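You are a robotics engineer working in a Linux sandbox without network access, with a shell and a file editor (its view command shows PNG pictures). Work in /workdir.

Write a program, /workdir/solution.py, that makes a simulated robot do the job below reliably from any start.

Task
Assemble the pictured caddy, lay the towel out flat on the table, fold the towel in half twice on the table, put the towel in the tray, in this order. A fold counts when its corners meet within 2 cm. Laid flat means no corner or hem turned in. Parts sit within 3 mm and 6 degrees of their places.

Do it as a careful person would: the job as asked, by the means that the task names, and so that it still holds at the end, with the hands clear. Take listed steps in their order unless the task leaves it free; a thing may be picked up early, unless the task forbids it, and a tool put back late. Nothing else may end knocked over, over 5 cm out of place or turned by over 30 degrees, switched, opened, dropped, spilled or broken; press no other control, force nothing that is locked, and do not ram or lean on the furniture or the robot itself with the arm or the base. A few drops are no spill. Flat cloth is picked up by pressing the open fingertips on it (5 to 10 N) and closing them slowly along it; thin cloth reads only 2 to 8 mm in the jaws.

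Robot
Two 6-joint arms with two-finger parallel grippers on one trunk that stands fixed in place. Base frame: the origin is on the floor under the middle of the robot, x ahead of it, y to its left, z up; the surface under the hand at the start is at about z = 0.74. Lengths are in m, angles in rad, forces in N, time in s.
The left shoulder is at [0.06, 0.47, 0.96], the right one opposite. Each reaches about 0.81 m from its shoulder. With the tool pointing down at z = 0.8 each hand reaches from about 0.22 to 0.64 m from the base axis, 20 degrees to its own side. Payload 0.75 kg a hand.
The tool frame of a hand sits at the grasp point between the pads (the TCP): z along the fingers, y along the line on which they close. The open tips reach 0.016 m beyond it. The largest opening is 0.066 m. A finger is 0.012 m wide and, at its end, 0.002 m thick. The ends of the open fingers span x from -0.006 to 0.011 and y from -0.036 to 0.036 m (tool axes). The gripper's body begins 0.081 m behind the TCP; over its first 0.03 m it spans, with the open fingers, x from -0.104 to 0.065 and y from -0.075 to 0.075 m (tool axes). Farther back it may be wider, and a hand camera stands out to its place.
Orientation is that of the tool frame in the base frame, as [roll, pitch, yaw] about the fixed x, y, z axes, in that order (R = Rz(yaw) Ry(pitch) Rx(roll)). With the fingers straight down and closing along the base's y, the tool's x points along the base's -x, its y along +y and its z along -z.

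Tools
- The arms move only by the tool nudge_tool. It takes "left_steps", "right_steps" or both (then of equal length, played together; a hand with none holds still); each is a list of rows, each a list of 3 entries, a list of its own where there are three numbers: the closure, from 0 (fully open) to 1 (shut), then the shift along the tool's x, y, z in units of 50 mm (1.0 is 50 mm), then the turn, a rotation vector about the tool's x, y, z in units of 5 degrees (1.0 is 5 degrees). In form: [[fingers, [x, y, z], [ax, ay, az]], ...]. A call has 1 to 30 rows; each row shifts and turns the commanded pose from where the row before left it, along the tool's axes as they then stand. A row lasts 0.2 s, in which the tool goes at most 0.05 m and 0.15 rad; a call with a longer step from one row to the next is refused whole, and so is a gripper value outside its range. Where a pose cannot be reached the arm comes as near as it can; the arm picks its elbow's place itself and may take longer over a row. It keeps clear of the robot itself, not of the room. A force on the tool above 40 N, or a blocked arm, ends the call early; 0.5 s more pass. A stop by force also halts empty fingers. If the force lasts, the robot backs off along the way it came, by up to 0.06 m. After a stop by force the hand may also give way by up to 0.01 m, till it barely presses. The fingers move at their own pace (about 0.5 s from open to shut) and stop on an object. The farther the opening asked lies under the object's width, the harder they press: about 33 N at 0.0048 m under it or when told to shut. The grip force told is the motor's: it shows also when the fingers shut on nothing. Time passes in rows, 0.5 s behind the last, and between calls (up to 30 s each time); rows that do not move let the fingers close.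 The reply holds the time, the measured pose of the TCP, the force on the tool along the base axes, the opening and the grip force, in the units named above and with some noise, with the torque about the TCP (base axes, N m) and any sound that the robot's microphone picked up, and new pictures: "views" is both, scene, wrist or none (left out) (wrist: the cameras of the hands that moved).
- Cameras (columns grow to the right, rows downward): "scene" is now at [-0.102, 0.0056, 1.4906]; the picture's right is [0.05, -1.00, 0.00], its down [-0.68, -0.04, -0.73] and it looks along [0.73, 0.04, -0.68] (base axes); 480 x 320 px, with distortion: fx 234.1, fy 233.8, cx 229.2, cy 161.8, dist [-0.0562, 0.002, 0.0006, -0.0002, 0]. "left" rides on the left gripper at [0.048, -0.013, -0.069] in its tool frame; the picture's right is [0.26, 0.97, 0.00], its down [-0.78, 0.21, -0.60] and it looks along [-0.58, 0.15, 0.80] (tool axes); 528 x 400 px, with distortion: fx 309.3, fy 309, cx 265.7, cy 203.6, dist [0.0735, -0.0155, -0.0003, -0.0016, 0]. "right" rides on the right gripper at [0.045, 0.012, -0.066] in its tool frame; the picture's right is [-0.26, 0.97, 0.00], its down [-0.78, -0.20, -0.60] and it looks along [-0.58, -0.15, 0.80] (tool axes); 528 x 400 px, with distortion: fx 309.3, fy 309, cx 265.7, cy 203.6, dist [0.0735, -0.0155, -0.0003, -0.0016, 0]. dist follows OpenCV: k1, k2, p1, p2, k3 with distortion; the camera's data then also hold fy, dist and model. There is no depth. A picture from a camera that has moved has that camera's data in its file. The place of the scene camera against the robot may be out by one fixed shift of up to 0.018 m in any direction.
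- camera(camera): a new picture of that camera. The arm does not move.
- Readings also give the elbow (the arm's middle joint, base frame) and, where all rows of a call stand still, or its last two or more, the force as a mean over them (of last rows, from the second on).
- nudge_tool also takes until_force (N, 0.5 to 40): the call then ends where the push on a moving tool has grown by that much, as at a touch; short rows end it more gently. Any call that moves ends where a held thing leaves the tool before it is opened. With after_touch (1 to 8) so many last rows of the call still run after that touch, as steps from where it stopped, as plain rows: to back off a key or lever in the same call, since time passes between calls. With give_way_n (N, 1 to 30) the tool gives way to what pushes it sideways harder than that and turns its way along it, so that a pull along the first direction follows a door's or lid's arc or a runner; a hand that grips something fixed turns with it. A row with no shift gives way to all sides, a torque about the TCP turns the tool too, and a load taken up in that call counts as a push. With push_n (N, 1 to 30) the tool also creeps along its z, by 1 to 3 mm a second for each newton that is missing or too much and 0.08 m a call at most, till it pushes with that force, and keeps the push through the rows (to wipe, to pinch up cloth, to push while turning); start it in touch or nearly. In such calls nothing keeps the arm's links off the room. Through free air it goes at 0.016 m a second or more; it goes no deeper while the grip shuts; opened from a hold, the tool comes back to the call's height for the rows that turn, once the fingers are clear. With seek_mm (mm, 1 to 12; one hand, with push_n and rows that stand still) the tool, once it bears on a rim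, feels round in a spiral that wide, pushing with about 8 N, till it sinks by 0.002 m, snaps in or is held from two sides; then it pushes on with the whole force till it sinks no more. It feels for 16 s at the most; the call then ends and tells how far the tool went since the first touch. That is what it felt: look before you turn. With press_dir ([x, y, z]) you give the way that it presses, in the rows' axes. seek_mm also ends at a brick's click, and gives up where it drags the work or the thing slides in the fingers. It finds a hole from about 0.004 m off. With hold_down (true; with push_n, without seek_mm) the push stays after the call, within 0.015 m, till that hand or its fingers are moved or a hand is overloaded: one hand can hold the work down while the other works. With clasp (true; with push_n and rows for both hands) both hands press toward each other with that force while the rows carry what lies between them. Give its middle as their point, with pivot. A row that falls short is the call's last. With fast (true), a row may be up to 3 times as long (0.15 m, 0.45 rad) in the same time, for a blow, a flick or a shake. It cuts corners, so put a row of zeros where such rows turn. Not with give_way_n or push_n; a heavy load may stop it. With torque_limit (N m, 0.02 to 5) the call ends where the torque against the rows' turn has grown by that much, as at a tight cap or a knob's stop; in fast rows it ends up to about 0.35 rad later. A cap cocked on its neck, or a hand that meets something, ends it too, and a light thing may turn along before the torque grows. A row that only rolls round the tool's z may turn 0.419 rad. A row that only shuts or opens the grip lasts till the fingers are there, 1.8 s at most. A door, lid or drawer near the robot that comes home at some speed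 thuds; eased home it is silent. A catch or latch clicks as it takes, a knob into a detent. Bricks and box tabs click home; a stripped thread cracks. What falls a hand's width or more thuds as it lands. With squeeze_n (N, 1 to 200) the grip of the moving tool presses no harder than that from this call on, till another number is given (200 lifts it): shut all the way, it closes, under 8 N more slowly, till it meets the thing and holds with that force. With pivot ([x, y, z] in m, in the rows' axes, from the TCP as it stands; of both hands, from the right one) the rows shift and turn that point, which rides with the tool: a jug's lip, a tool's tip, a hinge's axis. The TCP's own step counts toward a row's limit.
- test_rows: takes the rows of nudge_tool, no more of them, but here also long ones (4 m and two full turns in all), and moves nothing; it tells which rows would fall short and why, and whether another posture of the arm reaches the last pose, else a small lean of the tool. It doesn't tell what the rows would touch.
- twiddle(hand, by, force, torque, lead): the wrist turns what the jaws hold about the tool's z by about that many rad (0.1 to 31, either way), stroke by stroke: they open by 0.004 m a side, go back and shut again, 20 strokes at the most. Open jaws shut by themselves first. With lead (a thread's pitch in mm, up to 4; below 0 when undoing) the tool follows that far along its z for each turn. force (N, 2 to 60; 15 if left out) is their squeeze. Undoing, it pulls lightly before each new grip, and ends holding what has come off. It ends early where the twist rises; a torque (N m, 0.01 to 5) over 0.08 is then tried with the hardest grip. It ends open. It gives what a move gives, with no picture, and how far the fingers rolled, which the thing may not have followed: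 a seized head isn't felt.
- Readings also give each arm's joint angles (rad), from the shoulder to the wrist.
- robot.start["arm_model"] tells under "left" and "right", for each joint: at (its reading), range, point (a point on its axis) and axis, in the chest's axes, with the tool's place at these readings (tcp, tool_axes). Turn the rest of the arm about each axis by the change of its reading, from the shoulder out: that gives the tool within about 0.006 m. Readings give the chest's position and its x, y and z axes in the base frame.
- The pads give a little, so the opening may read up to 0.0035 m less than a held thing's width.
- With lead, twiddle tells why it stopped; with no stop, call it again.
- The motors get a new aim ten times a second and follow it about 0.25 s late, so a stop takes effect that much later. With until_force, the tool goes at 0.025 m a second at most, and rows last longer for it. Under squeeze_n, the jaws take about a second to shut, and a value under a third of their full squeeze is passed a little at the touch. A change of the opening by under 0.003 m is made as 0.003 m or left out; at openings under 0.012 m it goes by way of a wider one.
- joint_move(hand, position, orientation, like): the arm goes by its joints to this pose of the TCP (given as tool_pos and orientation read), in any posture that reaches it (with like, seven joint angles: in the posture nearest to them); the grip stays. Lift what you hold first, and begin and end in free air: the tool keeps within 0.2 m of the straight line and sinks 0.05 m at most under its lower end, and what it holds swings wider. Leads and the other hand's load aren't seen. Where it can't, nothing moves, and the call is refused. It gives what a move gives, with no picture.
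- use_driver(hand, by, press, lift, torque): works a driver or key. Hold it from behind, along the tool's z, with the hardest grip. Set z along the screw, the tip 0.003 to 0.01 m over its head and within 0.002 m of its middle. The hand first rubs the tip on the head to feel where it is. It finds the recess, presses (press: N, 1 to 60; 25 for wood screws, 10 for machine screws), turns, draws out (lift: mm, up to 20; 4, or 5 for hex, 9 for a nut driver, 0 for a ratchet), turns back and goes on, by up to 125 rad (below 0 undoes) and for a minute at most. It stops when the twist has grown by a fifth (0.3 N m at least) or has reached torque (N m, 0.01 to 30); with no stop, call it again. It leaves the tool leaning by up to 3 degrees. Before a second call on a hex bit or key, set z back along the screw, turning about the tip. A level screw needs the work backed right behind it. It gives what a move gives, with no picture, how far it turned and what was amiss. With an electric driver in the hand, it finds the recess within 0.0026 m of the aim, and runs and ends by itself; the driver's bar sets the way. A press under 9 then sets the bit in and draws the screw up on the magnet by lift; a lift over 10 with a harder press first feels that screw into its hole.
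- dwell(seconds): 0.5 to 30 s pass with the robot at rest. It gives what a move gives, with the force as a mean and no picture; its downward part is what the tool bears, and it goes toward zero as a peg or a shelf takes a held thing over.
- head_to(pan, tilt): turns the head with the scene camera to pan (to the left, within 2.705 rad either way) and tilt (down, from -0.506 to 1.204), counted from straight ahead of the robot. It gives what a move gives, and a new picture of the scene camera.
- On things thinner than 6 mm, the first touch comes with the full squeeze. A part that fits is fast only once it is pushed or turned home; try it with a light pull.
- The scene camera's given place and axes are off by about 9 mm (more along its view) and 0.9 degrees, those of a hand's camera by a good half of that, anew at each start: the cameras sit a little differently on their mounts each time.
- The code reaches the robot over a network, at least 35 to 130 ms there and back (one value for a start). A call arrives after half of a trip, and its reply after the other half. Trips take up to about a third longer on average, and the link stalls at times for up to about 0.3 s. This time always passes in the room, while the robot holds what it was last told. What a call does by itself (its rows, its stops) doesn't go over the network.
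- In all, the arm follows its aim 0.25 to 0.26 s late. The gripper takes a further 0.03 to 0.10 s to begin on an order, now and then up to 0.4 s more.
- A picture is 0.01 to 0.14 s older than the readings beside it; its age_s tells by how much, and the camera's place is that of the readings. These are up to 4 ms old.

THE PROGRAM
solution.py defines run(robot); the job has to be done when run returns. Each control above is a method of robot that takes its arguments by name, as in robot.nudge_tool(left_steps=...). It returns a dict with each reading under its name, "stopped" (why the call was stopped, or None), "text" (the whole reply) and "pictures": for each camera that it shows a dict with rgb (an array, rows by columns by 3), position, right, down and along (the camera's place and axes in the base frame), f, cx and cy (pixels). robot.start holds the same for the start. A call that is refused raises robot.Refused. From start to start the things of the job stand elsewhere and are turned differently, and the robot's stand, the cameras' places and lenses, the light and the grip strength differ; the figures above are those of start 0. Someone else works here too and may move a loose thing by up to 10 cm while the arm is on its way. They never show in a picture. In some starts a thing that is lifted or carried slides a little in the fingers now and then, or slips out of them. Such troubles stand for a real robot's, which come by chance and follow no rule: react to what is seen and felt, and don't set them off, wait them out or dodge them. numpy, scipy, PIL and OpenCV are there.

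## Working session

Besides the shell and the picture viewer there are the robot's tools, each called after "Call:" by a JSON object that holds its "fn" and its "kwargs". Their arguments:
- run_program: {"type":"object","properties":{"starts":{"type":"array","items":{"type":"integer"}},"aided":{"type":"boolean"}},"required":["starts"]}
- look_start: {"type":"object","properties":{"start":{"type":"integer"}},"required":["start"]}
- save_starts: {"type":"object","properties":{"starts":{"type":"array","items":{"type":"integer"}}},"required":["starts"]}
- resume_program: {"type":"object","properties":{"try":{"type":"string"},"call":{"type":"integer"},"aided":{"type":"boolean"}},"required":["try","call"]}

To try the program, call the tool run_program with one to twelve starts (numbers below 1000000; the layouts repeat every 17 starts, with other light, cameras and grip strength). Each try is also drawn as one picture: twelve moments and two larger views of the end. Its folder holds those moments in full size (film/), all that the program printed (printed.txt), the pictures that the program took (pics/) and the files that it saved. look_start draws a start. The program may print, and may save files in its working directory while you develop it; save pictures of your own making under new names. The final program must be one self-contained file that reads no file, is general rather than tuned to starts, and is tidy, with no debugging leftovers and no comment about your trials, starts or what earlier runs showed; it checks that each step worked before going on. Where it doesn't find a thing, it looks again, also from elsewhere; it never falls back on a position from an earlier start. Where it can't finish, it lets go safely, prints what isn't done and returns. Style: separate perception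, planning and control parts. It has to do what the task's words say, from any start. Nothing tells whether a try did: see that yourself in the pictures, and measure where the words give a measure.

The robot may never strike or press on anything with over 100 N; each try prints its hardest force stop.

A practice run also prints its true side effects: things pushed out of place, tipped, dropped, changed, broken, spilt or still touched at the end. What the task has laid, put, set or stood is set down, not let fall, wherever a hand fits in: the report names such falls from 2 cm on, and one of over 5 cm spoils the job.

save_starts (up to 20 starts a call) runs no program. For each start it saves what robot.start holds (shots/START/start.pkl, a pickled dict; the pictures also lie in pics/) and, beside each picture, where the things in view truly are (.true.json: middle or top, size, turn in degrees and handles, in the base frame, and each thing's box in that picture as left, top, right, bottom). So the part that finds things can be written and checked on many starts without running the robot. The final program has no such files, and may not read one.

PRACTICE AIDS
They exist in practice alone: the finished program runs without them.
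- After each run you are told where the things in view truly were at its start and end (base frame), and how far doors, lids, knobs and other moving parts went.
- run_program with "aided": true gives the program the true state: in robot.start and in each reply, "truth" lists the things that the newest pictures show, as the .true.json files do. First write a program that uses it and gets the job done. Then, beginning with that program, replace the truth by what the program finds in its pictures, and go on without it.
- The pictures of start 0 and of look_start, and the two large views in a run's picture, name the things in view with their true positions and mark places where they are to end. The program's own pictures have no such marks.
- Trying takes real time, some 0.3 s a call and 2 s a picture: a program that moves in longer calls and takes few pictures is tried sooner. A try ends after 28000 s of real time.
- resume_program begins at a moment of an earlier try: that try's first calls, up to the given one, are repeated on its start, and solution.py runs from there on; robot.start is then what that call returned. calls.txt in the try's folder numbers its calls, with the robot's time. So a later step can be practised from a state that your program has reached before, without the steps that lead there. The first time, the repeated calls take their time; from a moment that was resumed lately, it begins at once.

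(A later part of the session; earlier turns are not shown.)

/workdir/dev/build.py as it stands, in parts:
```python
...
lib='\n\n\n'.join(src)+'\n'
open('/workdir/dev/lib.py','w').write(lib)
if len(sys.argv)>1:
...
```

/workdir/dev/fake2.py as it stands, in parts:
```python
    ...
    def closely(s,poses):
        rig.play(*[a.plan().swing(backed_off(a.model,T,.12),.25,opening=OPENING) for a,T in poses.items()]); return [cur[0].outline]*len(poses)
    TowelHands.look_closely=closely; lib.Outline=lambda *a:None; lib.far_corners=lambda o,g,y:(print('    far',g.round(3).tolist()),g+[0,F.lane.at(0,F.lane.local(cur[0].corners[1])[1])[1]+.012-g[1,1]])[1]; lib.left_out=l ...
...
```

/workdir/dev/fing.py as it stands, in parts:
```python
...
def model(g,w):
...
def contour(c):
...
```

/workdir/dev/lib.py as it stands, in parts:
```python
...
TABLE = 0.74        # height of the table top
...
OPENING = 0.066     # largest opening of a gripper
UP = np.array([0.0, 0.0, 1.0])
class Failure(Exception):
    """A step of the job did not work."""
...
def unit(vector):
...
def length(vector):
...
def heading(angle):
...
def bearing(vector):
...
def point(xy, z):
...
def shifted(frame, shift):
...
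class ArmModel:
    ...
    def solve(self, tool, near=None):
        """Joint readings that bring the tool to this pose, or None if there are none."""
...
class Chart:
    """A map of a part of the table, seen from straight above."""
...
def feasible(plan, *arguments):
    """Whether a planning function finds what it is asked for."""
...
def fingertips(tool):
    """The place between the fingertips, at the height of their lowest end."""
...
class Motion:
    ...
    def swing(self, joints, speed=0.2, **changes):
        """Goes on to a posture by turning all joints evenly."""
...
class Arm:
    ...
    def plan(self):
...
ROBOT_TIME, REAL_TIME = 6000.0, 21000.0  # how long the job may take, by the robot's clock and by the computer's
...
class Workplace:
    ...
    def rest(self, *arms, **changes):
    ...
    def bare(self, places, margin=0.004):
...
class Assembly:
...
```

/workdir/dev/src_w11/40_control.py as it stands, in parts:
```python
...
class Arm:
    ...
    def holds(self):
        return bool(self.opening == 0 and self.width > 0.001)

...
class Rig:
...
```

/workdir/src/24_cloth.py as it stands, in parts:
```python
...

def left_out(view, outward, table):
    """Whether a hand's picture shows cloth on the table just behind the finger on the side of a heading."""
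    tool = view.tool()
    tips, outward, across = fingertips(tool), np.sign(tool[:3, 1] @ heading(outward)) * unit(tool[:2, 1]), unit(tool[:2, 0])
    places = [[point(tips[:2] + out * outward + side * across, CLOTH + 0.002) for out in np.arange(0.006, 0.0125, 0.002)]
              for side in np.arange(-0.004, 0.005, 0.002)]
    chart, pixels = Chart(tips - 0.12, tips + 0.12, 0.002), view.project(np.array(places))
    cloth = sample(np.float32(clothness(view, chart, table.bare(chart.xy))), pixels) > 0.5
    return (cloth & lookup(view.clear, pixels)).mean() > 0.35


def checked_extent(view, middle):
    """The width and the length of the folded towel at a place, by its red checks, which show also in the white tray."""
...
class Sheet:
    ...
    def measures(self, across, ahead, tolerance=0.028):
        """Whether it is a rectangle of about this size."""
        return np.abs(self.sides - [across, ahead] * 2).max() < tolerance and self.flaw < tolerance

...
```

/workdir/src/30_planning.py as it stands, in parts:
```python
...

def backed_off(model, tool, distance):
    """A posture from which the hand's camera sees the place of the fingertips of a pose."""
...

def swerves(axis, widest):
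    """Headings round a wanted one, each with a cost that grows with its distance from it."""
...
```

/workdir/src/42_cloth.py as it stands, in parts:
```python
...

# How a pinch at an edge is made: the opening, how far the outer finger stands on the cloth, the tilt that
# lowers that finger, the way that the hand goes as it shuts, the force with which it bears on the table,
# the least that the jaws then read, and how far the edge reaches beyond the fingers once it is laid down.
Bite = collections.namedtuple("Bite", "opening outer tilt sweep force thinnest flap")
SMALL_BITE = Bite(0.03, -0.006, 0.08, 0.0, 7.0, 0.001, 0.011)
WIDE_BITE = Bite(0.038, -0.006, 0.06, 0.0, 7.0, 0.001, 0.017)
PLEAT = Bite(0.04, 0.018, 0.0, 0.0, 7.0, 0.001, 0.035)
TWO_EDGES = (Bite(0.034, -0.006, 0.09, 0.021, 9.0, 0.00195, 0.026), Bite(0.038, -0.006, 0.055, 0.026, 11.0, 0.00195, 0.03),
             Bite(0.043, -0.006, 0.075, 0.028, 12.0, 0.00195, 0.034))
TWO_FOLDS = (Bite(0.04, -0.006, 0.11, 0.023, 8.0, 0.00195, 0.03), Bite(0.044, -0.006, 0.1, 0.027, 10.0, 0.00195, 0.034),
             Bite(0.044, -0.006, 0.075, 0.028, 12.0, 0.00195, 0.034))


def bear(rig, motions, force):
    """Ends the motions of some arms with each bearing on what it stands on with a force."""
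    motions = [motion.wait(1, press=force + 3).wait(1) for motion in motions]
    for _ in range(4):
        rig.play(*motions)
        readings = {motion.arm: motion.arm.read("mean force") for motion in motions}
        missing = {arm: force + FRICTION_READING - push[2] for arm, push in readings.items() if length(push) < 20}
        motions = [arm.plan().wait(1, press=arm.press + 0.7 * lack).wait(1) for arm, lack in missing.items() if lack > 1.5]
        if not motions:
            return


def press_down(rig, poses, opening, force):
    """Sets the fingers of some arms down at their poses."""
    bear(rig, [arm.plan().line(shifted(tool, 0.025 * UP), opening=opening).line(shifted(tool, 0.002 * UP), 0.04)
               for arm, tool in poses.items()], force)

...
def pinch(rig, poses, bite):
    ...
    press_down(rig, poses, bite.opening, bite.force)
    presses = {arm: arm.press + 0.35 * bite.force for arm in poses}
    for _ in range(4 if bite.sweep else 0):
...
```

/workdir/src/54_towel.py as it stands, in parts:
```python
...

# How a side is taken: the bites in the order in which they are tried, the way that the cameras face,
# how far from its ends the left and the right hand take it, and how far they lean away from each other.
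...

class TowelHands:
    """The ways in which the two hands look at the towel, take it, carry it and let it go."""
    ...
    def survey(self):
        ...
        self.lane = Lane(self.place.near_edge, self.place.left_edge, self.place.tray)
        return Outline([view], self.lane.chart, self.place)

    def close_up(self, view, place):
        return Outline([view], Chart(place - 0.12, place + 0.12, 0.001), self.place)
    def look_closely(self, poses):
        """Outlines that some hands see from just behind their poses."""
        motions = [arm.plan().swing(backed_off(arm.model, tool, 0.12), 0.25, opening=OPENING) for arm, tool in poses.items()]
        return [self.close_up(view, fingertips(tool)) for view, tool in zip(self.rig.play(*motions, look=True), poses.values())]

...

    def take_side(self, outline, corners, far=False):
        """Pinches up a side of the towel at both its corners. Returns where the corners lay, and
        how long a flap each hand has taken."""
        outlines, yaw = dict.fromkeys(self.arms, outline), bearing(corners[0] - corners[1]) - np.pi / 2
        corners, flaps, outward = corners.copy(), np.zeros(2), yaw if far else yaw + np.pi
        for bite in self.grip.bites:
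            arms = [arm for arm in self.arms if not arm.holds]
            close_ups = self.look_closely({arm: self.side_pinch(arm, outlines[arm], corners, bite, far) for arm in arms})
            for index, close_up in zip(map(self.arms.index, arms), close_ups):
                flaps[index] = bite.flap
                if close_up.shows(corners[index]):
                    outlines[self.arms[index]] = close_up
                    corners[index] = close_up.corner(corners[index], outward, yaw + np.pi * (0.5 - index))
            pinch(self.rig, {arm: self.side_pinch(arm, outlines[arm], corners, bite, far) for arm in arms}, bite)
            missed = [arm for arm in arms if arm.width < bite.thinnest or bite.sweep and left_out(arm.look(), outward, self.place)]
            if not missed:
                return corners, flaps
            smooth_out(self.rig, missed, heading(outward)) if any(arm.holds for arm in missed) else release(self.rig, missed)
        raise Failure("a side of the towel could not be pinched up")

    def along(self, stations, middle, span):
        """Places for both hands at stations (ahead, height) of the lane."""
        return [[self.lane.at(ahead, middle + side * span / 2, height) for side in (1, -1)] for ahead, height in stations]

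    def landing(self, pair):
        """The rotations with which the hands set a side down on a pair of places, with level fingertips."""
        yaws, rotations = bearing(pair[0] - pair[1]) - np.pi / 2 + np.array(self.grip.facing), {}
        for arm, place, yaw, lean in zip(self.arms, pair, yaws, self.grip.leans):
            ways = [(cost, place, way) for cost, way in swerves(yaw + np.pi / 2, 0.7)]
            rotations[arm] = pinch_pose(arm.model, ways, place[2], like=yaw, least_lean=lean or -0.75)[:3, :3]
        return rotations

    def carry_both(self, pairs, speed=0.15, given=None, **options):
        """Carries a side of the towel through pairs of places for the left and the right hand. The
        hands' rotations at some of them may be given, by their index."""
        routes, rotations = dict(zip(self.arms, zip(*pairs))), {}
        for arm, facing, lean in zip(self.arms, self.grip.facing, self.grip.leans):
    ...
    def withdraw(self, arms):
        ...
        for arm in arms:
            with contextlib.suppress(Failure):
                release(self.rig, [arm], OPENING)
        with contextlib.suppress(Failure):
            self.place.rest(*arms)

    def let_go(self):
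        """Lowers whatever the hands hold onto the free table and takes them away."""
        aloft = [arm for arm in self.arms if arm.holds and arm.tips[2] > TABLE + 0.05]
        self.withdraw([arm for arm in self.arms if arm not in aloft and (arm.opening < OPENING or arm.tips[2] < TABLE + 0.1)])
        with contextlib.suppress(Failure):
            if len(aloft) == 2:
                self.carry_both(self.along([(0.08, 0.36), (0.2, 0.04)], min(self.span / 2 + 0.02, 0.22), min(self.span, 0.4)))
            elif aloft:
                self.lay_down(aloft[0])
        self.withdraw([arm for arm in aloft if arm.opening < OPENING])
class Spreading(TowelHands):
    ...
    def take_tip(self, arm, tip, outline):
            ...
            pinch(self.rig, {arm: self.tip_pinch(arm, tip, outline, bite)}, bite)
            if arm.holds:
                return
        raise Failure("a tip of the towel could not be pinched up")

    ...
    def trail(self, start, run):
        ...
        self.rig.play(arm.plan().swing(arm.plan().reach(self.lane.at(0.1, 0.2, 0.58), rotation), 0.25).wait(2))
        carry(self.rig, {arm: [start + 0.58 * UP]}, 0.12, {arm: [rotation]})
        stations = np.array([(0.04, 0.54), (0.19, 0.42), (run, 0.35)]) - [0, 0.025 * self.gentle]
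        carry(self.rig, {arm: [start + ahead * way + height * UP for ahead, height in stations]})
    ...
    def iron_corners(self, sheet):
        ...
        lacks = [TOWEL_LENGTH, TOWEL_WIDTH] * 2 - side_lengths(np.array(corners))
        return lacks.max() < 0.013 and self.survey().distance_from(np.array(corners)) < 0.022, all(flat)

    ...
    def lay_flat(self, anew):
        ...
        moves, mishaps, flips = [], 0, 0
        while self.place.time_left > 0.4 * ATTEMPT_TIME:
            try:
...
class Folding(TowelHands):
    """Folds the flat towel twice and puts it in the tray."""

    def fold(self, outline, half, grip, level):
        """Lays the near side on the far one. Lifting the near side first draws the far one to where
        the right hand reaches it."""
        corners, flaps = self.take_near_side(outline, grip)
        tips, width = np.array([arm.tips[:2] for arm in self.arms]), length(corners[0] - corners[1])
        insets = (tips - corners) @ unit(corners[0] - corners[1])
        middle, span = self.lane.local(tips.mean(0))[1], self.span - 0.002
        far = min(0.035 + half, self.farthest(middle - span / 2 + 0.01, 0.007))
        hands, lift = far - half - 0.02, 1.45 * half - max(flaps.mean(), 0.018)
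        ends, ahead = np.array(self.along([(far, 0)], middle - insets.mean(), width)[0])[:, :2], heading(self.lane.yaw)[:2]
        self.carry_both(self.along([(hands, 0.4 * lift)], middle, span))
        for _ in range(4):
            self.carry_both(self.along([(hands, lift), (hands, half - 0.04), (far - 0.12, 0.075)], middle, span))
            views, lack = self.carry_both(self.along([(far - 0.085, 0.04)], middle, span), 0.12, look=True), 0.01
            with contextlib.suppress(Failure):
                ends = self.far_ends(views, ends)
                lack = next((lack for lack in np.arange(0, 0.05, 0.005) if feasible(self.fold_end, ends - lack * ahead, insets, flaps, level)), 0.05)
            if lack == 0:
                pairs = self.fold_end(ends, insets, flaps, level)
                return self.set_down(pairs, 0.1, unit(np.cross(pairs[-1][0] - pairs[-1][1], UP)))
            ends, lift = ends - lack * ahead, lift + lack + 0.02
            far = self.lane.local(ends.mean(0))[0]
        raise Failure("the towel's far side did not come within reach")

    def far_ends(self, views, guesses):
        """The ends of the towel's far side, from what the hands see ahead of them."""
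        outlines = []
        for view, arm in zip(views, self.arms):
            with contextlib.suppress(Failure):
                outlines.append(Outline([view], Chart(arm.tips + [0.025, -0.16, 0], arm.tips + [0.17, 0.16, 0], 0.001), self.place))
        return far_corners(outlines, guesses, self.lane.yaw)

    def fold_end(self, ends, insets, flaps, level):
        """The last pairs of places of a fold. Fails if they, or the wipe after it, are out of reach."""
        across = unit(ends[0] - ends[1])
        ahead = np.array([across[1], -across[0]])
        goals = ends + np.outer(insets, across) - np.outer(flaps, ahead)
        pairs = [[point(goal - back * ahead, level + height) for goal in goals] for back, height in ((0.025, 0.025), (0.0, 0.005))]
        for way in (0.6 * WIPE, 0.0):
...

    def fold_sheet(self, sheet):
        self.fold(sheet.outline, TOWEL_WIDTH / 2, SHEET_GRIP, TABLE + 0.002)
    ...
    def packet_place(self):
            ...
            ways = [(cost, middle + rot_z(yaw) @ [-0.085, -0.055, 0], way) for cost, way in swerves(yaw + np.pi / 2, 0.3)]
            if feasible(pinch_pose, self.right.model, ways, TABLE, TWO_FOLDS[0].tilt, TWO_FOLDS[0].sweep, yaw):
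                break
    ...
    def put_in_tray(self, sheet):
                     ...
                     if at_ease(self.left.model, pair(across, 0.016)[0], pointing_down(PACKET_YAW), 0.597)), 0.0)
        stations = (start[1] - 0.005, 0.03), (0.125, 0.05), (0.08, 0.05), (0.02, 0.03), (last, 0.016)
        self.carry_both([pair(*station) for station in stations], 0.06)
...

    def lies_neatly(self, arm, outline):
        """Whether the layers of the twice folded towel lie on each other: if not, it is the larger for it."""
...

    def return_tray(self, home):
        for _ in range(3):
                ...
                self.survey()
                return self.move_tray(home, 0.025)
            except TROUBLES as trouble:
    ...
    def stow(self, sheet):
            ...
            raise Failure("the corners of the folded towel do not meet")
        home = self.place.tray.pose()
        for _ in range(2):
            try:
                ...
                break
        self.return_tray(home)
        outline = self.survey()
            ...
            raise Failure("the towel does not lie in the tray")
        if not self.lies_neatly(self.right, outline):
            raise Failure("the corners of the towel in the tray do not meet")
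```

```bash
cd /workdir; cp -r src dev/src_063; cat > /tmp/e1.py <<'EOF'
import sys; sys.path.insert(0,'/workdir/dev')
from sub import *
sub('src/40_control.py','self.width > 0.001)','self.width > 0.0005)')

# ---- cloth control
cut('src/42_cloth.py','# How a pinch at an edge','def bear','''# How a pinch at an edge is made: the opening, how far the outer finger stands on the cloth, the tilt that
# lowers that finger, the way that the hand goes as it shuts, the force with which it bears on the table
# and what is added to that as it shuts, the least that the jaws then read, and how far the edge reaches
# beyond the fingers once it is laid down.
Bite = collections.namedtuple("Bite", "opening outer tilt sweep force extra thinnest flap")
SMALL_BITE = Bite(0.03, -0.006, 0.08, 0.0, 7.0, 0.0, 0.00125, 0.011)
WIDE_BITE = Bite(0.038, -0.006, 0.06, 0.0, 7.0, 0.0, 0.00125, 0.017)
PLEAT = Bite(0.04, 0.018, 0.0, 0.0, 7.0, 0.0, 0.00125, 0.035)

# Bites for two edges or two folds that lie on each other. Where a crease joins them it is enough to
# catch the upper one; where they lie loose, the outer finger has to get under both.
JOINED_EDGES = (Bite(0.032, -0.006, 0.1, 0.016, 7.0, 0.0, 0.00125, 0.02),
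                Bite(0.038, -0.006, 0.07, 0.022, 9.0, 2.0, 0.00125, 0.024),
                Bite(0.043, -0.006, 0.075, 0.028, 11.0, 3.0, 0.00125, 0.029))
LOOSE_EDGES = (Bite(0.038, -0.006, 0.055, 0.026, 11.0, 4.0, 0.00195, 0.024),
               Bite(0.043, -0.006, 0.075, 0.028, 12.0, 4.0, 0.00195, 0.029),
               Bite(0.038, -0.006, 0.09, 0.026, 13.0, 4.0, 0.00195, 0.024),
               Bite(0.043, -0.006, 0.055, 0.028, 13.0, 4.0, 0.00195, 0.029))
JOINED_FOLDS = (Bite(0.04, -0.006, 0.11, 0.02, 7.0, 0.0, 0.00125, 0.03),
                Bite(0.044, -0.006, 0.1, 0.025, 9.0, 2.0, 0.00125, 0.034),
                Bite(0.044, -0.006, 0.075, 0.028, 11.0, 3.0, 0.00125, 0.034))
LOOSE_FOLDS = (Bite(0.044, -0.006, 0.1, 0.027, 12.0, 4.0, 0.00195, 0.034),
               Bite(0.044, -0.006, 0.075, 0.028, 13.0, 4.0, 0.00195, 0.034),
               Bite(0.04, -0.006, 0.11, 0.025, 14.0, 4.0, 0.00195, 0.03),
               Bite(0.05, -0.012, 0.085, 0.03, 14.0, 4.0, 0.00195, 0.034),
               Bite(0.044, -0.006, 0.06, 0.028, 14.0, 4.0, 0.00195, 0.034))


''')
sub('src/42_cloth.py','if length(push) < 20}','if length(push) < 26}')
sub('src/42_cloth.py','arm.press + 0.35 * bite.force for','arm.press + bite.extra for')

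# ---- perception
cut('src/24_cloth.py','def left_out','def checked_extent','''def left_out(view, outward, table):
    """Whether a hand's picture shows cloth on the table a little way from the fingers, along a heading."""
    tips, sideways = fingertips(view.tool()), heading(outward + np.pi / 2)
    places = [[point(tips + out * heading(outward) + side * sideways, CLOTH + 0.002) for out in np.arange(0.022, 0.037, 0.002)]
              for side in np.arange(-0.006, 0.007, 0.002)]
    chart, pixels = Chart(tips - 0.12, tips + 0.12, 0.002), view.project(np.array(places))
    cloth = sample(np.float32(clothness(view, chart, table.bare(chart.xy))), pixels) > 0.5
    clear = lookup(view.clear, pixels)
    return clear.any() and cloth[clear].mean() > 0.4


''')
sub('src/24_cloth.py','''        return np.abs(self.sides - [across, ahead] * 2).max() < tolerance and self.flaw < tolerance''',
'''        errors = np.reshape(self.sides - [across, ahead] * 2, (2, 2))
        return max(np.abs(errors.mean(0)).max(), np.abs(errors).max() / 1.6, self.flaw) < tolerance''')

# ---- towel
F='src/54_towel.py'
cut(F,'# How a side is taken','class TowelHands','''# How a side is taken: which hands take it in turn and the bites that they try, the way that the cameras
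# face, how far from its ends the left and the right hand take it, how far they lean away from each other,
# and how much farther ahead each has to lay it down.
LEFT, RIGHT, BOTH = (0,), (1,), (0, 1)
Grip = collections.namedtuple("Grip", "turns facing insets leans leads")
HEM_GRIP = Grip({BOTH: (WIDE_BITE, WIDE_BITE, SMALL_BITE, PLEAT)}, OUTWARD, (0.03, 0.03), (0, 0), (0, 0))
SHEET_GRIP = Grip({BOTH: (SMALL_BITE, WIDE_BITE, WIDE_BITE)}, OUTWARD, (0.016, 0.016), (0, 0), (0, 0.004))
STRIP_GRIP = Grip({RIGHT: LOOSE_EDGES, LEFT: JOINED_EDGES}, RIGHTWARD, (0.015, 0.028), (0, 0.55), (0, 0))
PACKET_GRIP = Grip({RIGHT: LOOSE_FOLDS, LEFT: JOINED_FOLDS}, RIGHTWARD, (0.02, 0.02), (0, 0.55), (0, 0))


''')
cut(F,'        return Outline([view], self.lane.chart, self.place)\n\n    def close_up','    def close_up','''        with contextlib.suppress(Failure):
            return Outline([view], self.lane.chart, self.place)
        return self.search()

    def search(self):
        """Looks for the towel with the hands' cameras."""
        for arm, across in ((self.left, 0.4), (self.left, 0.1), (self.right, -0.2)):
            view = self.look_down(arm, self.lane.at(0.2, across), 0.42)
            self.place.rest(arm)
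            with contextlib.suppress(Failure):
                return Outline([view], self.lane.chart, self.place)
        raise Failure("the towel is not in view")

''')
sub(F,'''        for _ in range(4):
            corners = Hem(outline, self.lane.yaw).corners
            awkward = [(arm, corner) for arm, corner in zip(self.arms, corners) if self.lane.local(corner)[0] < 0.014
                       or corner[0] < 0.272 or not feasible(self.side_pinch, arm, outline, corners, grip.bites[0])]
''','''        first = {self.arms[hand]: bites[0] for hands, bites in grip.turns.items() for hand in hands}
        for _ in range(4):
            corners = Hem(outline, self.lane.yaw).corners
            awkward = [(arm, corner) for arm, corner in zip(self.arms, corners) if self.lane.local(corner)[0] < 0.014
                       or corner[0] < 0.272 or not feasible(self.side_pinch, arm, outline, corners, first[arm])]
''')
cut(F,'    def take_side(','    def along(','''    def take_side(self, outline, corners, far=False):
        """Pinches up a side of the towel at both its corners. Returns where the corners lay, and
        how long a flap each hand has taken."""
        outlines, yaw = dict.fromkeys(self.arms, outline), bearing(corners[0] - corners[1]) - np.pi / 2
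        corners, flaps, outward = corners.copy(), np.zeros(2), yaw if far else yaw + np.pi
        for hands, bites in self.grip.turns.items():
            arms = [self.arms[hand] for hand in hands]
            for bite in bites:
                poses = {arm: self.side_pinch(arm, outlines[arm], corners, bite, far) for arm in arms}
                for arm, close_up in zip(arms, self.look_closely(poses)):
                    hand = self.arms.index(arm)
                    flaps[hand] = bite.flap
                    if close_up.shows(corners[hand]):
                        outlines[arm], corners[hand] = close_up, close_up.corner(corners[hand], outward, yaw + np.pi * (0.5 - hand))
                    with contextlib.suppress(Failure):
                        poses[arm] = self.side_pinch(arm, outlines[arm], corners, bite, far)
                pinch(self.rig, poses, bite)
                if not (arms := [arm for arm in arms if arm.width < bite.thinnest or hands == RIGHT and self.leaves_layers(arm, outward)]):
                    break
                if any(arm.holds for arm in arms):
                    smooth_out(self.rig, arms, heading(outward))
                else:
                    release(self.rig, arms)
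            else:
                raise Failure("a side of the towel could not be pinched up")
        return corners, flaps

    def leaves_layers(self, arm, outward):
        """Draws a pinched edge back a little to see whether layers of it stay on the table."""
        start, rotations = arm.tips, {arm: [arm.tool[:3, :3]]}
        view, = carry(self.rig, {arm: [start + 0.025 * UP - 0.03 * heading(outward)]}, 0.1, rotations, look=True)
        stays = left_out(view, outward, self.place)
        carry(self.rig, {arm: [start + stays * (0.01 * heading(outward) - 0.005 * UP)]}, 0.1, rotations)
        return stays

''')
sub(F,'''        aloft = [arm for arm in self.arms if arm.holds and arm.tips[2] > TABLE + 0.05]
''','''        shut = [arm for arm in self.arms if arm.opening == 0 and arm.tips[2] > TABLE + 0.05]
        aloft = [arm for arm in shut if arm.holds] or shut
''')
sub(F,'''            if arm.holds:
                return
        raise Failure("a tip of''','''            if arm.width > bite.thinnest:
                return
            if arm.holds:
                release(self.rig, [arm])
        raise Failure("a tip of''')
sub(F,'''[start + 0.58 * UP]}, 0.12''','''[start + 0.025 * way + 0.58 * UP]}, 0.12''')
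sub(F,'''[(0.04, 0.54), (0.19''','''[(0.055, 0.54), (0.19''')
sub(F,'''lacks.max() < 0.013 and self.survey().distance_from(np.array(corners)) < 0.022''','''lacks.max() < 0.015 and Sheet(self.survey()).flaw < 0.02''')
sub(F,'''        while self.place.time_left > 0.4 * ATTEMPT_TIME:''','''        while self.place.time_left > 0.4 * ATTEMPT_TIME and mishaps < 12:''')
cut(F,'    """Folds the flat towel twice and','    def fold_sheet','''    """Folds the flat towel twice and puts it in the tray."""

    def __init__(self, place):
        super().__init__(place)
        self.home = place.tray.pose()

    def fold(self, outline, half, grip, level):
        """Lays the near side on the far one. Lifting the near side first draws the far one to where
        the right hand reaches it."""
        corners, flaps = self.take_near_side(outline, grip)
        tips, width = np.array([arm.tips[:2] for arm in self.arms]), length(corners[0] - corners[1])
        insets = (tips - corners) @ unit(corners[0] - corners[1]) + [0.002, -0.002]
        middle, span = self.lane.local(tips.mean(0))[1], self.span - 0.002
        far = min(0.035 + half, self.farthest(middle - span / 2 + 0.025, 0.007))
        hands, lift = far - half - 0.02, 1.45 * half - max(flaps.mean(), 0.018)
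        ends, ahead = np.array(self.along([(far, 0)], middle - insets.mean(), width)[0])[:, :2], heading(self.lane.yaw)[:2]
        self.carry_both(self.along([(hands, 0.4 * lift)], middle, span))
        for _ in range(4):
            self.carry_both(self.along([(hands, lift), (hands, half - 0.04), (far - 0.12, 0.075)], middle, span))
            ends = self.far_ends(ends, middle, span)
            lack = next((lack for lack in np.arange(0, 0.05, 0.005) if feasible(self.fold_end, ends - lack * ahead, insets, flaps, level)), 0.05)
            if lack == 0:
                pairs = self.fold_end(ends, insets, flaps, level)
                return self.set_down(pairs, 0.1, unit(np.cross(pairs[-1][0] - pairs[-1][1], UP)))
            ends, lift = ends - (lack + 0.015) * ahead, lift + lack + 0.015
            far = self.lane.local(ends.mean(0))[0]
        raise Failure("the towel's far side did not come within reach")

    def far_ends(self, guesses, middle, span):
        """The ends of the towel's far side, as the hands see them from a little way before it."""
        far, ahead = self.lane.local(guesses.mean(0))[0], heading(self.lane.yaw)[:2]
        for back in (0.0, 0.025, 0.05, -0.025):
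            outlines = []
            for view, arm in zip(self.carry_both(self.along([(far - back - 0.085, 0.04)], middle, span), 0.12, look=True), self.arms):
                with contextlib.suppress(Failure):
                    outlines.append(Outline([view], Chart(arm.tips + [0.025, -0.16, 0], arm.tips + [0.17, 0.16, 0], 0.001), self.place))
            with contextlib.suppress(Failure):
                return far_corners(outlines, guesses - back * ahead, self.lane.yaw)
        raise Failure("the towel's far side was not found")

    def fold_end(self, ends, insets, flaps, level):
        """The last pairs of places of a fold. Fails if they, or the wipe after it, are out of reach."""
        across = unit(ends[0] - ends[1])
        ahead = np.array([across[1], -across[0]])
        goals = ends + np.outer(insets, across) + np.outer(self.grip.leads - flaps, ahead)
        pairs = [[point(goal - back * ahead, level + height) for goal in goals] for back, height in ((0.025, 0.025), (0.0, 0.005))]
        for way in (0.6 * WIPE, 0.0):
            self.landing(np.add(pairs[-1], point(way * ahead, 0)))
        return pairs

''')
sub(F,'TWO_FOLDS[0].tilt, TWO_FOLDS[0].sweep','LOOSE_FOLDS[0].tilt, LOOSE_FOLDS[0].sweep')
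sub(F,'(0.125, 0.05), (0.08, 0.05)','(0.125, 0.055), (0.08, 0.055)')
cut(F,'    def lies_neatly','    def return_tray','''    def lies_neatly(self, arm, outline, slack=0.0):
        """Whether the layers of the twice folded towel lie on each other: if not, it is the larger for
        it. The less time there is for starting over, the more will do."""
        middle = outline.contour.mean(0)
        excess = checked_extent(self.look_down(arm, middle, 0.42), middle) - [TOWEL_WIDTH / 2, TOWEL_LENGTH / 2]
        self.place.rest(arm)
        return (excess < np.add([0.0025, 0.006], slack + 0.012 * (1 - self.place.time_left / ROBOT_TIME)**2)).all()

''')
sub(F,'def return_tray(self, home):','def return_tray(self):')
sub(F,'self.move_tray(home, 0.025)','self.move_tray(self.home, 0.025)')
sub(F,'''        home = self.place.tray.pose()
        for _ in range(2):''','''        if length(self.place.tray.place - self.home[:3, 3]) > 0.06:
            self.home = self.place.tray.pose()
        for _ in range(2):''')
sub(F,'self.return_tray(home)','self.return_tray()')
sub(F,'self.lies_neatly(self.right, outline):','self.lies_neatly(self.right, outline, 0.005):')
EOF
python3 /tmp/e1.py && python3 dev/build.py && grep -n "def place" -A3 src/20_fit.py; cat dev/r.sh; grep -n "LEFT\b\|RIGHT\b\|BOTH\b" src/*.py | grep -v 54_towel
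```

```text
210:    def place(self):
211-        return self.pose()[:3, 3]
212-
213-    @property
#!/bin/bash
cd /workdir; f=$1; shift; python3 dev/$f.py "$@"
```

```bash
cd /workdir; (F1=1 timeout 280 python3 dev/fake2.py 3 15 1 > /tmp/f2a.txt 2>&1 &) ; F1=1 timeout 280 python3 dev/fake2.py 0 10 > /tmp/f2b.txt 2>&1; sleep 15; cut -c1-200 /tmp/f2b.txt /tmp/f2a.txt
```

```text
== 0 [ 0.241 -0.024]
    far [[0.442, 0.444], [0.441, -0.024]]
   fold1 ok 26 clear [0.21  0.229]  
   turn ok 20 clear [0.098 0.279]  
    far [[0.51, 0.215], [0.51, 0.05]]
   fold2 ok 42 clear [0.017 0.216] [array([0.294, 0.184, 0.814]), array([0.328, 0.079, 0.756])] [([0.515, 0.214], 0), ([0.511, 0.088], 47)]
   packet ok 40 clear [0.01  0.259] [array([0.336, 0.188, 0.746]), array([0.452, 0.078, 0.746])] 
    packet [0.41  0.226] 0.25 tray [ 0.468 -0.197] [ 0.41  -0.014]
   trayL ok 15 clear [0.585 0.124]  
   tray ok 37 clear [0.057 0.226]  [([0.515, -0.039], 29), ([0.321, -0.089], 32)]
     in tray [array([ 0.095, -0.05 ,  0.076]), array([-0.105, -0.05 ,  0.076])]
   trayR ok 14 clear [0.577 0.08 ]  
== 10 [0.296 0.02 ]
    far [[0.498, 0.487], [0.496, 0.019]]
   fold1 ok 27 clear [0.22  0.259]  
   turn ok 37 clear [0.063 0.284]  
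    far [[0.542, 0.203], [0.541, 0.038]]
   fold2 ok 42 clear [0.01  0.228] [array([0.332, 0.169, 0.813]), array([0.366, 0.067, 0.756])] [([0.547, 0.203], 0), ([0.542, 0.077], 47)]
   packet ok 40 clear [0.01  0.277] [array([0.367, 0.177, 0.746]), array([0.484, 0.066, 0.746])] 
    packet [0.442 0.219] 0.25 tray [ 0.531 -0.178] [ 0.442 -0.02 ]
   trayL ok 15 clear [0.612 0.182]  
   tray ok 38 clear [0.018 0.25 ] [array([0.509, 0.156, 0.829]), array([0.35 , 0.155, 0.757])] [([0.546, -0.046], 37), ([0.352, -0.094], 32)]
     in tray [array([ 0.095, -0.05 ,  0.076]), array([-0.105, -0.05 ,  0.076])]
   trayR ok 15 clear [0.603 0.158]  
```

```bash
cd /workdir; cut -c1-200 /tmp/f2a.txt | grep -v "far \["; sed -i 's|rig.play(\*\[a.plan().swing(backed_off(a.model,T,.12),.25,opening=OPENING) for a,T in poses.items()\]); return \[cur\[0\].outline\]\*len(poses)|os.environ.get("V") and print("     look",[(a.side,fingertips(T).round(3),T[:3,2].round(2),fingertips(a.model.tool(backed_off(a.model,T,.12))).round(3)) for a,T in poses.items()]); lib._lc(s,poses); return [cur[0].outline]*len(poses)|; s|^BOX=|lib._lc=TowelHands.look_closely; TowelHands.close_up=lambda *a:None\nBOX=|' dev/fake2.py; V=1 timeout 280 python3 dev/fake2.py 10 2>&1 | cut -c1-220; sed -n 1,30p src/30_planning.py
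```

```text
== 3 [0.247 0.1  ]
   jump left 0.47 0 4 [0.13 0.19 2.58 0.71 0.35 0.96] [0.21 0.05 2.59 0.32 0.43 1.44] [0.299 0.552 0.755]
   fold1 ok 27 clear [0.229 0.23 ]  
   turn ok 21 clear [0.11  0.268]  
   fold2 ok 42 clear [0.009 0.223] [array([0.299, 0.205, 0.813]), array([0.335, 0.103, 0.756])] [([0.481, 0.238], 0), ([0.453, 0.112], 46)]
   packet ok 41 clear [0.011 0.267] [array([0.278, 0.212, 0.746]), array([0.394, 0.103, 0.746])] 
    packet [0.409 0.231] 0.26 tray [ 0.471 -0.082] [ 0.409 -0.009]
   trayL ok 14 clear [0.584 0.159]  
   tray ok 37 clear [0.057 0.203]  [([0.513, -0.034], 26), ([0.32, -0.085], 32)]
     in tray [array([ 0.095, -0.05 ,  0.076]), array([-0.105, -0.05 ,  0.076])]
   trayR ok 14 clear [0.583 0.159]  
== 15 [ 0.242 -0.117]
   fold1 ok 26 clear [0.216 0.25 ]  
   turn ok 20 clear [0.079 0.277]  
   fold2 ok 42 clear [0.016 0.265] [array([0.294, 0.151, 0.814]), array([0.33 , 0.046, 0.756])] [([0.515, 0.181], 0), ([0.511, 0.055], 44)]
   packet ok 40 clear [0.011 0.28 ] [array([0.336, 0.156, 0.746]), array([0.452, 0.046, 0.746])] 
    packet [0.408 0.224] 0.26 tray [ 0.501 -0.298] [ 0.408 -0.016]
   trayL ok 16 clear [0.586 0.176]  
   tray ok 37 clear [0.057 0.28 ]  [([0.513, -0.041], 29), ([0.319, -0.091], 32)]
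     in tray [array([ 0.095, -0.05 ,  0.076]), array([-0.105, -0.05 ,  0.076])]
   trayR ok 16 clear [0.577 0.14 ]  
== 1 [0.294 0.035]
   fold1 ok 27 clear [0.222 0.243]  
   turn ok 37 clear [0.058 0.263]  
   fold2 ok 42 clear [0.023 0.205]  [([0.545, 0.197], 0), ([0.525, 0.072], 46)]
   packet ok 41 clear [0.01  0.262] [array([0.35 , 0.172, 0.746]), array([0.467, 0.061, 0.746])] 
    packet [0.44  0.224] 0.25 tray [ 0.541 -0.144] [ 0.44  -0.016]
   trayL ok 15 clear [0.607 0.201]  
   tray ok 38 clear [0.024 0.229]  [([0.544, -0.041], 36), ([0.35, -0.09], 32)]
     in tray [array([ 0.095, -0.05 ,  0.076]), array([-0.105, -0.05 ,  0.076])]
   trayR ok 15 clear [0.606 0.199]  
== 10 [0.296 0.02 ]
   turn ok 37 clear [0.063 0.284]  
     look [('right', array([0.34 , 0.067, 0.741]), array([ 0.05,  0.52, -0.85]), array([ 0.335, -0.03 ,  0.822]))]
     look [('left', array([0.339, 0.189, 0.741]), array([ 0.1, -0. , -1. ]), array([0.326, 0.149, 0.86 ]))]
    far [[0.542, 0.203], [0.541, 0.038]]
   fold2 ok 42 clear [0.01  0.228] [array([0.332, 0.169, 0.813]), array([0.366, 0.067, 0.756])] [([0.547, 0.203], 0), ([0.542, 0.077], 47)]
   packet ok 40 clear [0.01  0.277] [array([0.367, 0.177, 0.746]), array([0.484, 0.066, 0.746])] 
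    packet [0.442 0.219] 0.25 tray [ 0.531 -0.178] [ 0.442 -0.02 ]
   trayL ok 15 clear [0.612 0.182]  
     look [('right', array([0.364, 0.131, 0.741]), array([ 0.4 ,  0.34, -0.85]), array([0.285, 0.074, 0.822]))]
     look [('left', array([0.552, 0.176, 0.741]), array([ 0.17,  0.15, -0.97]), array([0.494, 0.149, 0.85 ]))]
   tray ok 38 clear [0.018 0.25 ] [array([0.509, 0.156, 0.829]), array([0.35 , 0.155, 0.757])] [([0.546, -0.046], 37), ([0.352, -0.094], 32)]
     in tray [array([ 0.095, -0.05 ,  0.076]), array([-0.105, -0.05 ,  0.076])]
   trayR ok 15 clear [0.603 0.158]  
# ======================================================================================
# Planning: postures from which to look and to grasp
# ======================================================================================

def feasible(plan, *arguments):
    """Whether a planning function finds what it is asked for."""
    with contextlib.suppress(Failure):
        return plan(*arguments) is not None
    return False


def resting_posture(side):
    """Folded back over the arm's own stand, out of the scene camera's view of the work."""
    return np.array([0.45 if side == "left" else -0.6, -0.75, 1.85, 0.0, 1.75, 0.0])


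def gaze(eye_in_tool, eye, target, roll):
    """A tool pose whose camera stands at `eye` and shows the target in the part of its picture
    that the fingers leave free. With roll 0 the fingers close across the base's x axis."""
    sight = unit(eye_in_tool[:3, :3] @ [0.0, -0.33, 1.0])
    start = pointing_down(roll)
    wanted = unit(np.asarray(target) - eye)
    axis = np.cross(start @ sight, wanted)
    rotation = turn(unit(axis) * np.arctan2(length(axis), start @ sight @ wanted)) @ start
    return pose(rotation, eye - rotation @ eye_in_tool[:3, 3])


def clear_of_stand(joints):
    """Whether the fingers and the gripper keep their distance from the plate and the post under the shoulder."""
    x, y, z = apply(forward(joints), [[0, 0, -0.01], [-0.02, 0, -0.125]]).T
```

```bash
cd /workdir; cat > /tmp/e2.py <<'EOF'
import sys; sys.path.insert(0,'/workdir/dev')
from sub import *
cut('src/30_planning.py','def backed_off','def swerves','''def backed_off(model, tool, distance, crowded=False):
    """A posture from which the hand's camera sees the place of the fingertips of a pose. A hand
    that is crowded by the other goes farther back and less far aside."""
    asides = (0.015, 0.0) if crowded else (0.04, 0.06, 0.02)
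    for share, aside in itertools.product((1.2, 1.0, 0.75, 0.5)[not crowded:], asides):
        joints = model.solve(tool @ pose(position=(aside, 0, -share * distance)))
        if comfortable(joints):
            return joints
    return model.solve(shifted(tool, 0.04 * UP))


''')
sub('src/54_towel.py','''        motions = [arm.plan().swing(backed_off(arm.model, tool, 0.12), 0.25, opening=OPENING) for arm, tool in poses.items()]
''','''        crowded = any(arm.holds and length(arm.tips - fingertips(tool)) < 0.23 for arm in self.arms for tool in poses.values())
        motions = [arm.plan().swing(backed_off(arm.model, tool, 0.12, crowded), 0.25, opening=OPENING) for arm, tool in poses.items()]
''')
EOF
python3 /tmp/e2.py; python3 dev/build.py; grep -n "backed_off" src/*.py; (timeout 280 python3 dev/fake2.py 3 15 1 > /tmp/f2a.txt 2>&1 &) ; timeout 280 python3 dev/fake2.py 0 10 7 > /tmp/f2b.txt 2>&1; sleep 5;  cut -c1-200 /tmp/f2b.txt /tmp/f2a.txt | grep "==\|fold2\|tray ok\|FAIL\|Error"
```

```text
src/30_planning.py:141:def backed_off(model, tool, distance, crowded=False):
src/54_towel.py:67:        motions = [arm.plan().swing(backed_off(arm.model, tool, 0.12, crowded), 0.25, opening=OPENING) for arm, tool in poses.items()]
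== 0 [ 0.241 -0.024]
   fold2 ok 42 clear [0.023 0.216]  [([0.515, 0.214], 0), ([0.511, 0.088], 47)]
   tray ok 37 clear [0.067 0.226]  [([0.515, -0.039], 29), ([0.321, -0.089], 32)]
== 10 [0.296 0.02 ]
   fold2 ok 42 clear [0.017 0.228] [array([0.336, 0.186, 0.789]), array([0.366, 0.067, 0.756])] [([0.547, 0.203], 0), ([0.542, 0.077], 47)]
   tray ok 38 clear [0.037 0.25 ]  [([0.546, -0.046], 37), ([0.352, -0.094], 32)]
== 7 [ 0.294 -0.024]
   fold2 ok 42 clear [0.023 0.241]  [([0.544, 0.199], 0), ([0.525, 0.073], 47)]
   tray ok 38 clear [0.037 0.256]  [([0.543, -0.049], 38), ([0.35, -0.098], 32)]
```

```bash
cd /workdir; cat /tmp/f2a.txt | grep "==\|fold2\|tray ok\|FAIL\|Error" | cut -c1-150; cat > dev/exp/w13.py <<'EOF'
after(Spreading,'lay_flat',lambda r,s,**k:spread('FLAT'))
_neat=Folding.lies_neatly
def _lenient(s,arm,outline,slack=0.0): return _neat(s,arm,outline,slack+0.016)
Folding.lies_neatly=_lenient
@guarded
def run(robot):
    rig,w=setup(robot); note('began',time.strftime('%H:%M:%S')); LIMIT[1]=2750
    global FLIPS
    FLIPS=0
    for _ in range(5):
        try: put_towel_away(w); spread('END')
        except Failure as e: report(e)
EOF
python3 dev/build.py w13; python3 -c "import ast;ast.parse(open('solution.py').read())"; timeout 100 python3 dev/fake3.py 0 2>&1 | tail -3 | cut -c1-200
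```

```text
== 3 [0.247 0.1  ]
   fold2 ok 42 clear [0.017 0.223] [array([0.302, 0.222, 0.789]), array([0.335, 0.103, 0.756])] [([0.481, 0.238], 0), ([0.453, 0.112], 46)]
   tray ok 37 clear [0.067 0.203]  [([0.513, -0.034], 26), ([0.32, -0.085], 32)]
== 15 [ 0.242 -0.117]
   fold2 ok 42 clear [0.023 0.265]  [([0.515, 0.181], 0), ([0.511, 0.055], 44)]
   tray ok 38 clear [0.067 0.28 ]  [([0.513, -0.041], 29), ([0.319, -0.091], 32)]
== 1 [0.294 0.035]
   fold2 ok 42 clear [0.023 0.205]  [([0.545, 0.197], 0), ([0.525, 0.072], 46)]
   tray ok 38 clear [0.044 0.229]  [([0.544, -0.041], 36), ([0.35, -0.09], 32)]
== 0 [ 0.241 -0.024]
   viewR 3;   viewL 3;left0   iron 15;left0   iron 19;right40   iron 32;left0   iron 19;   turn 8;
```

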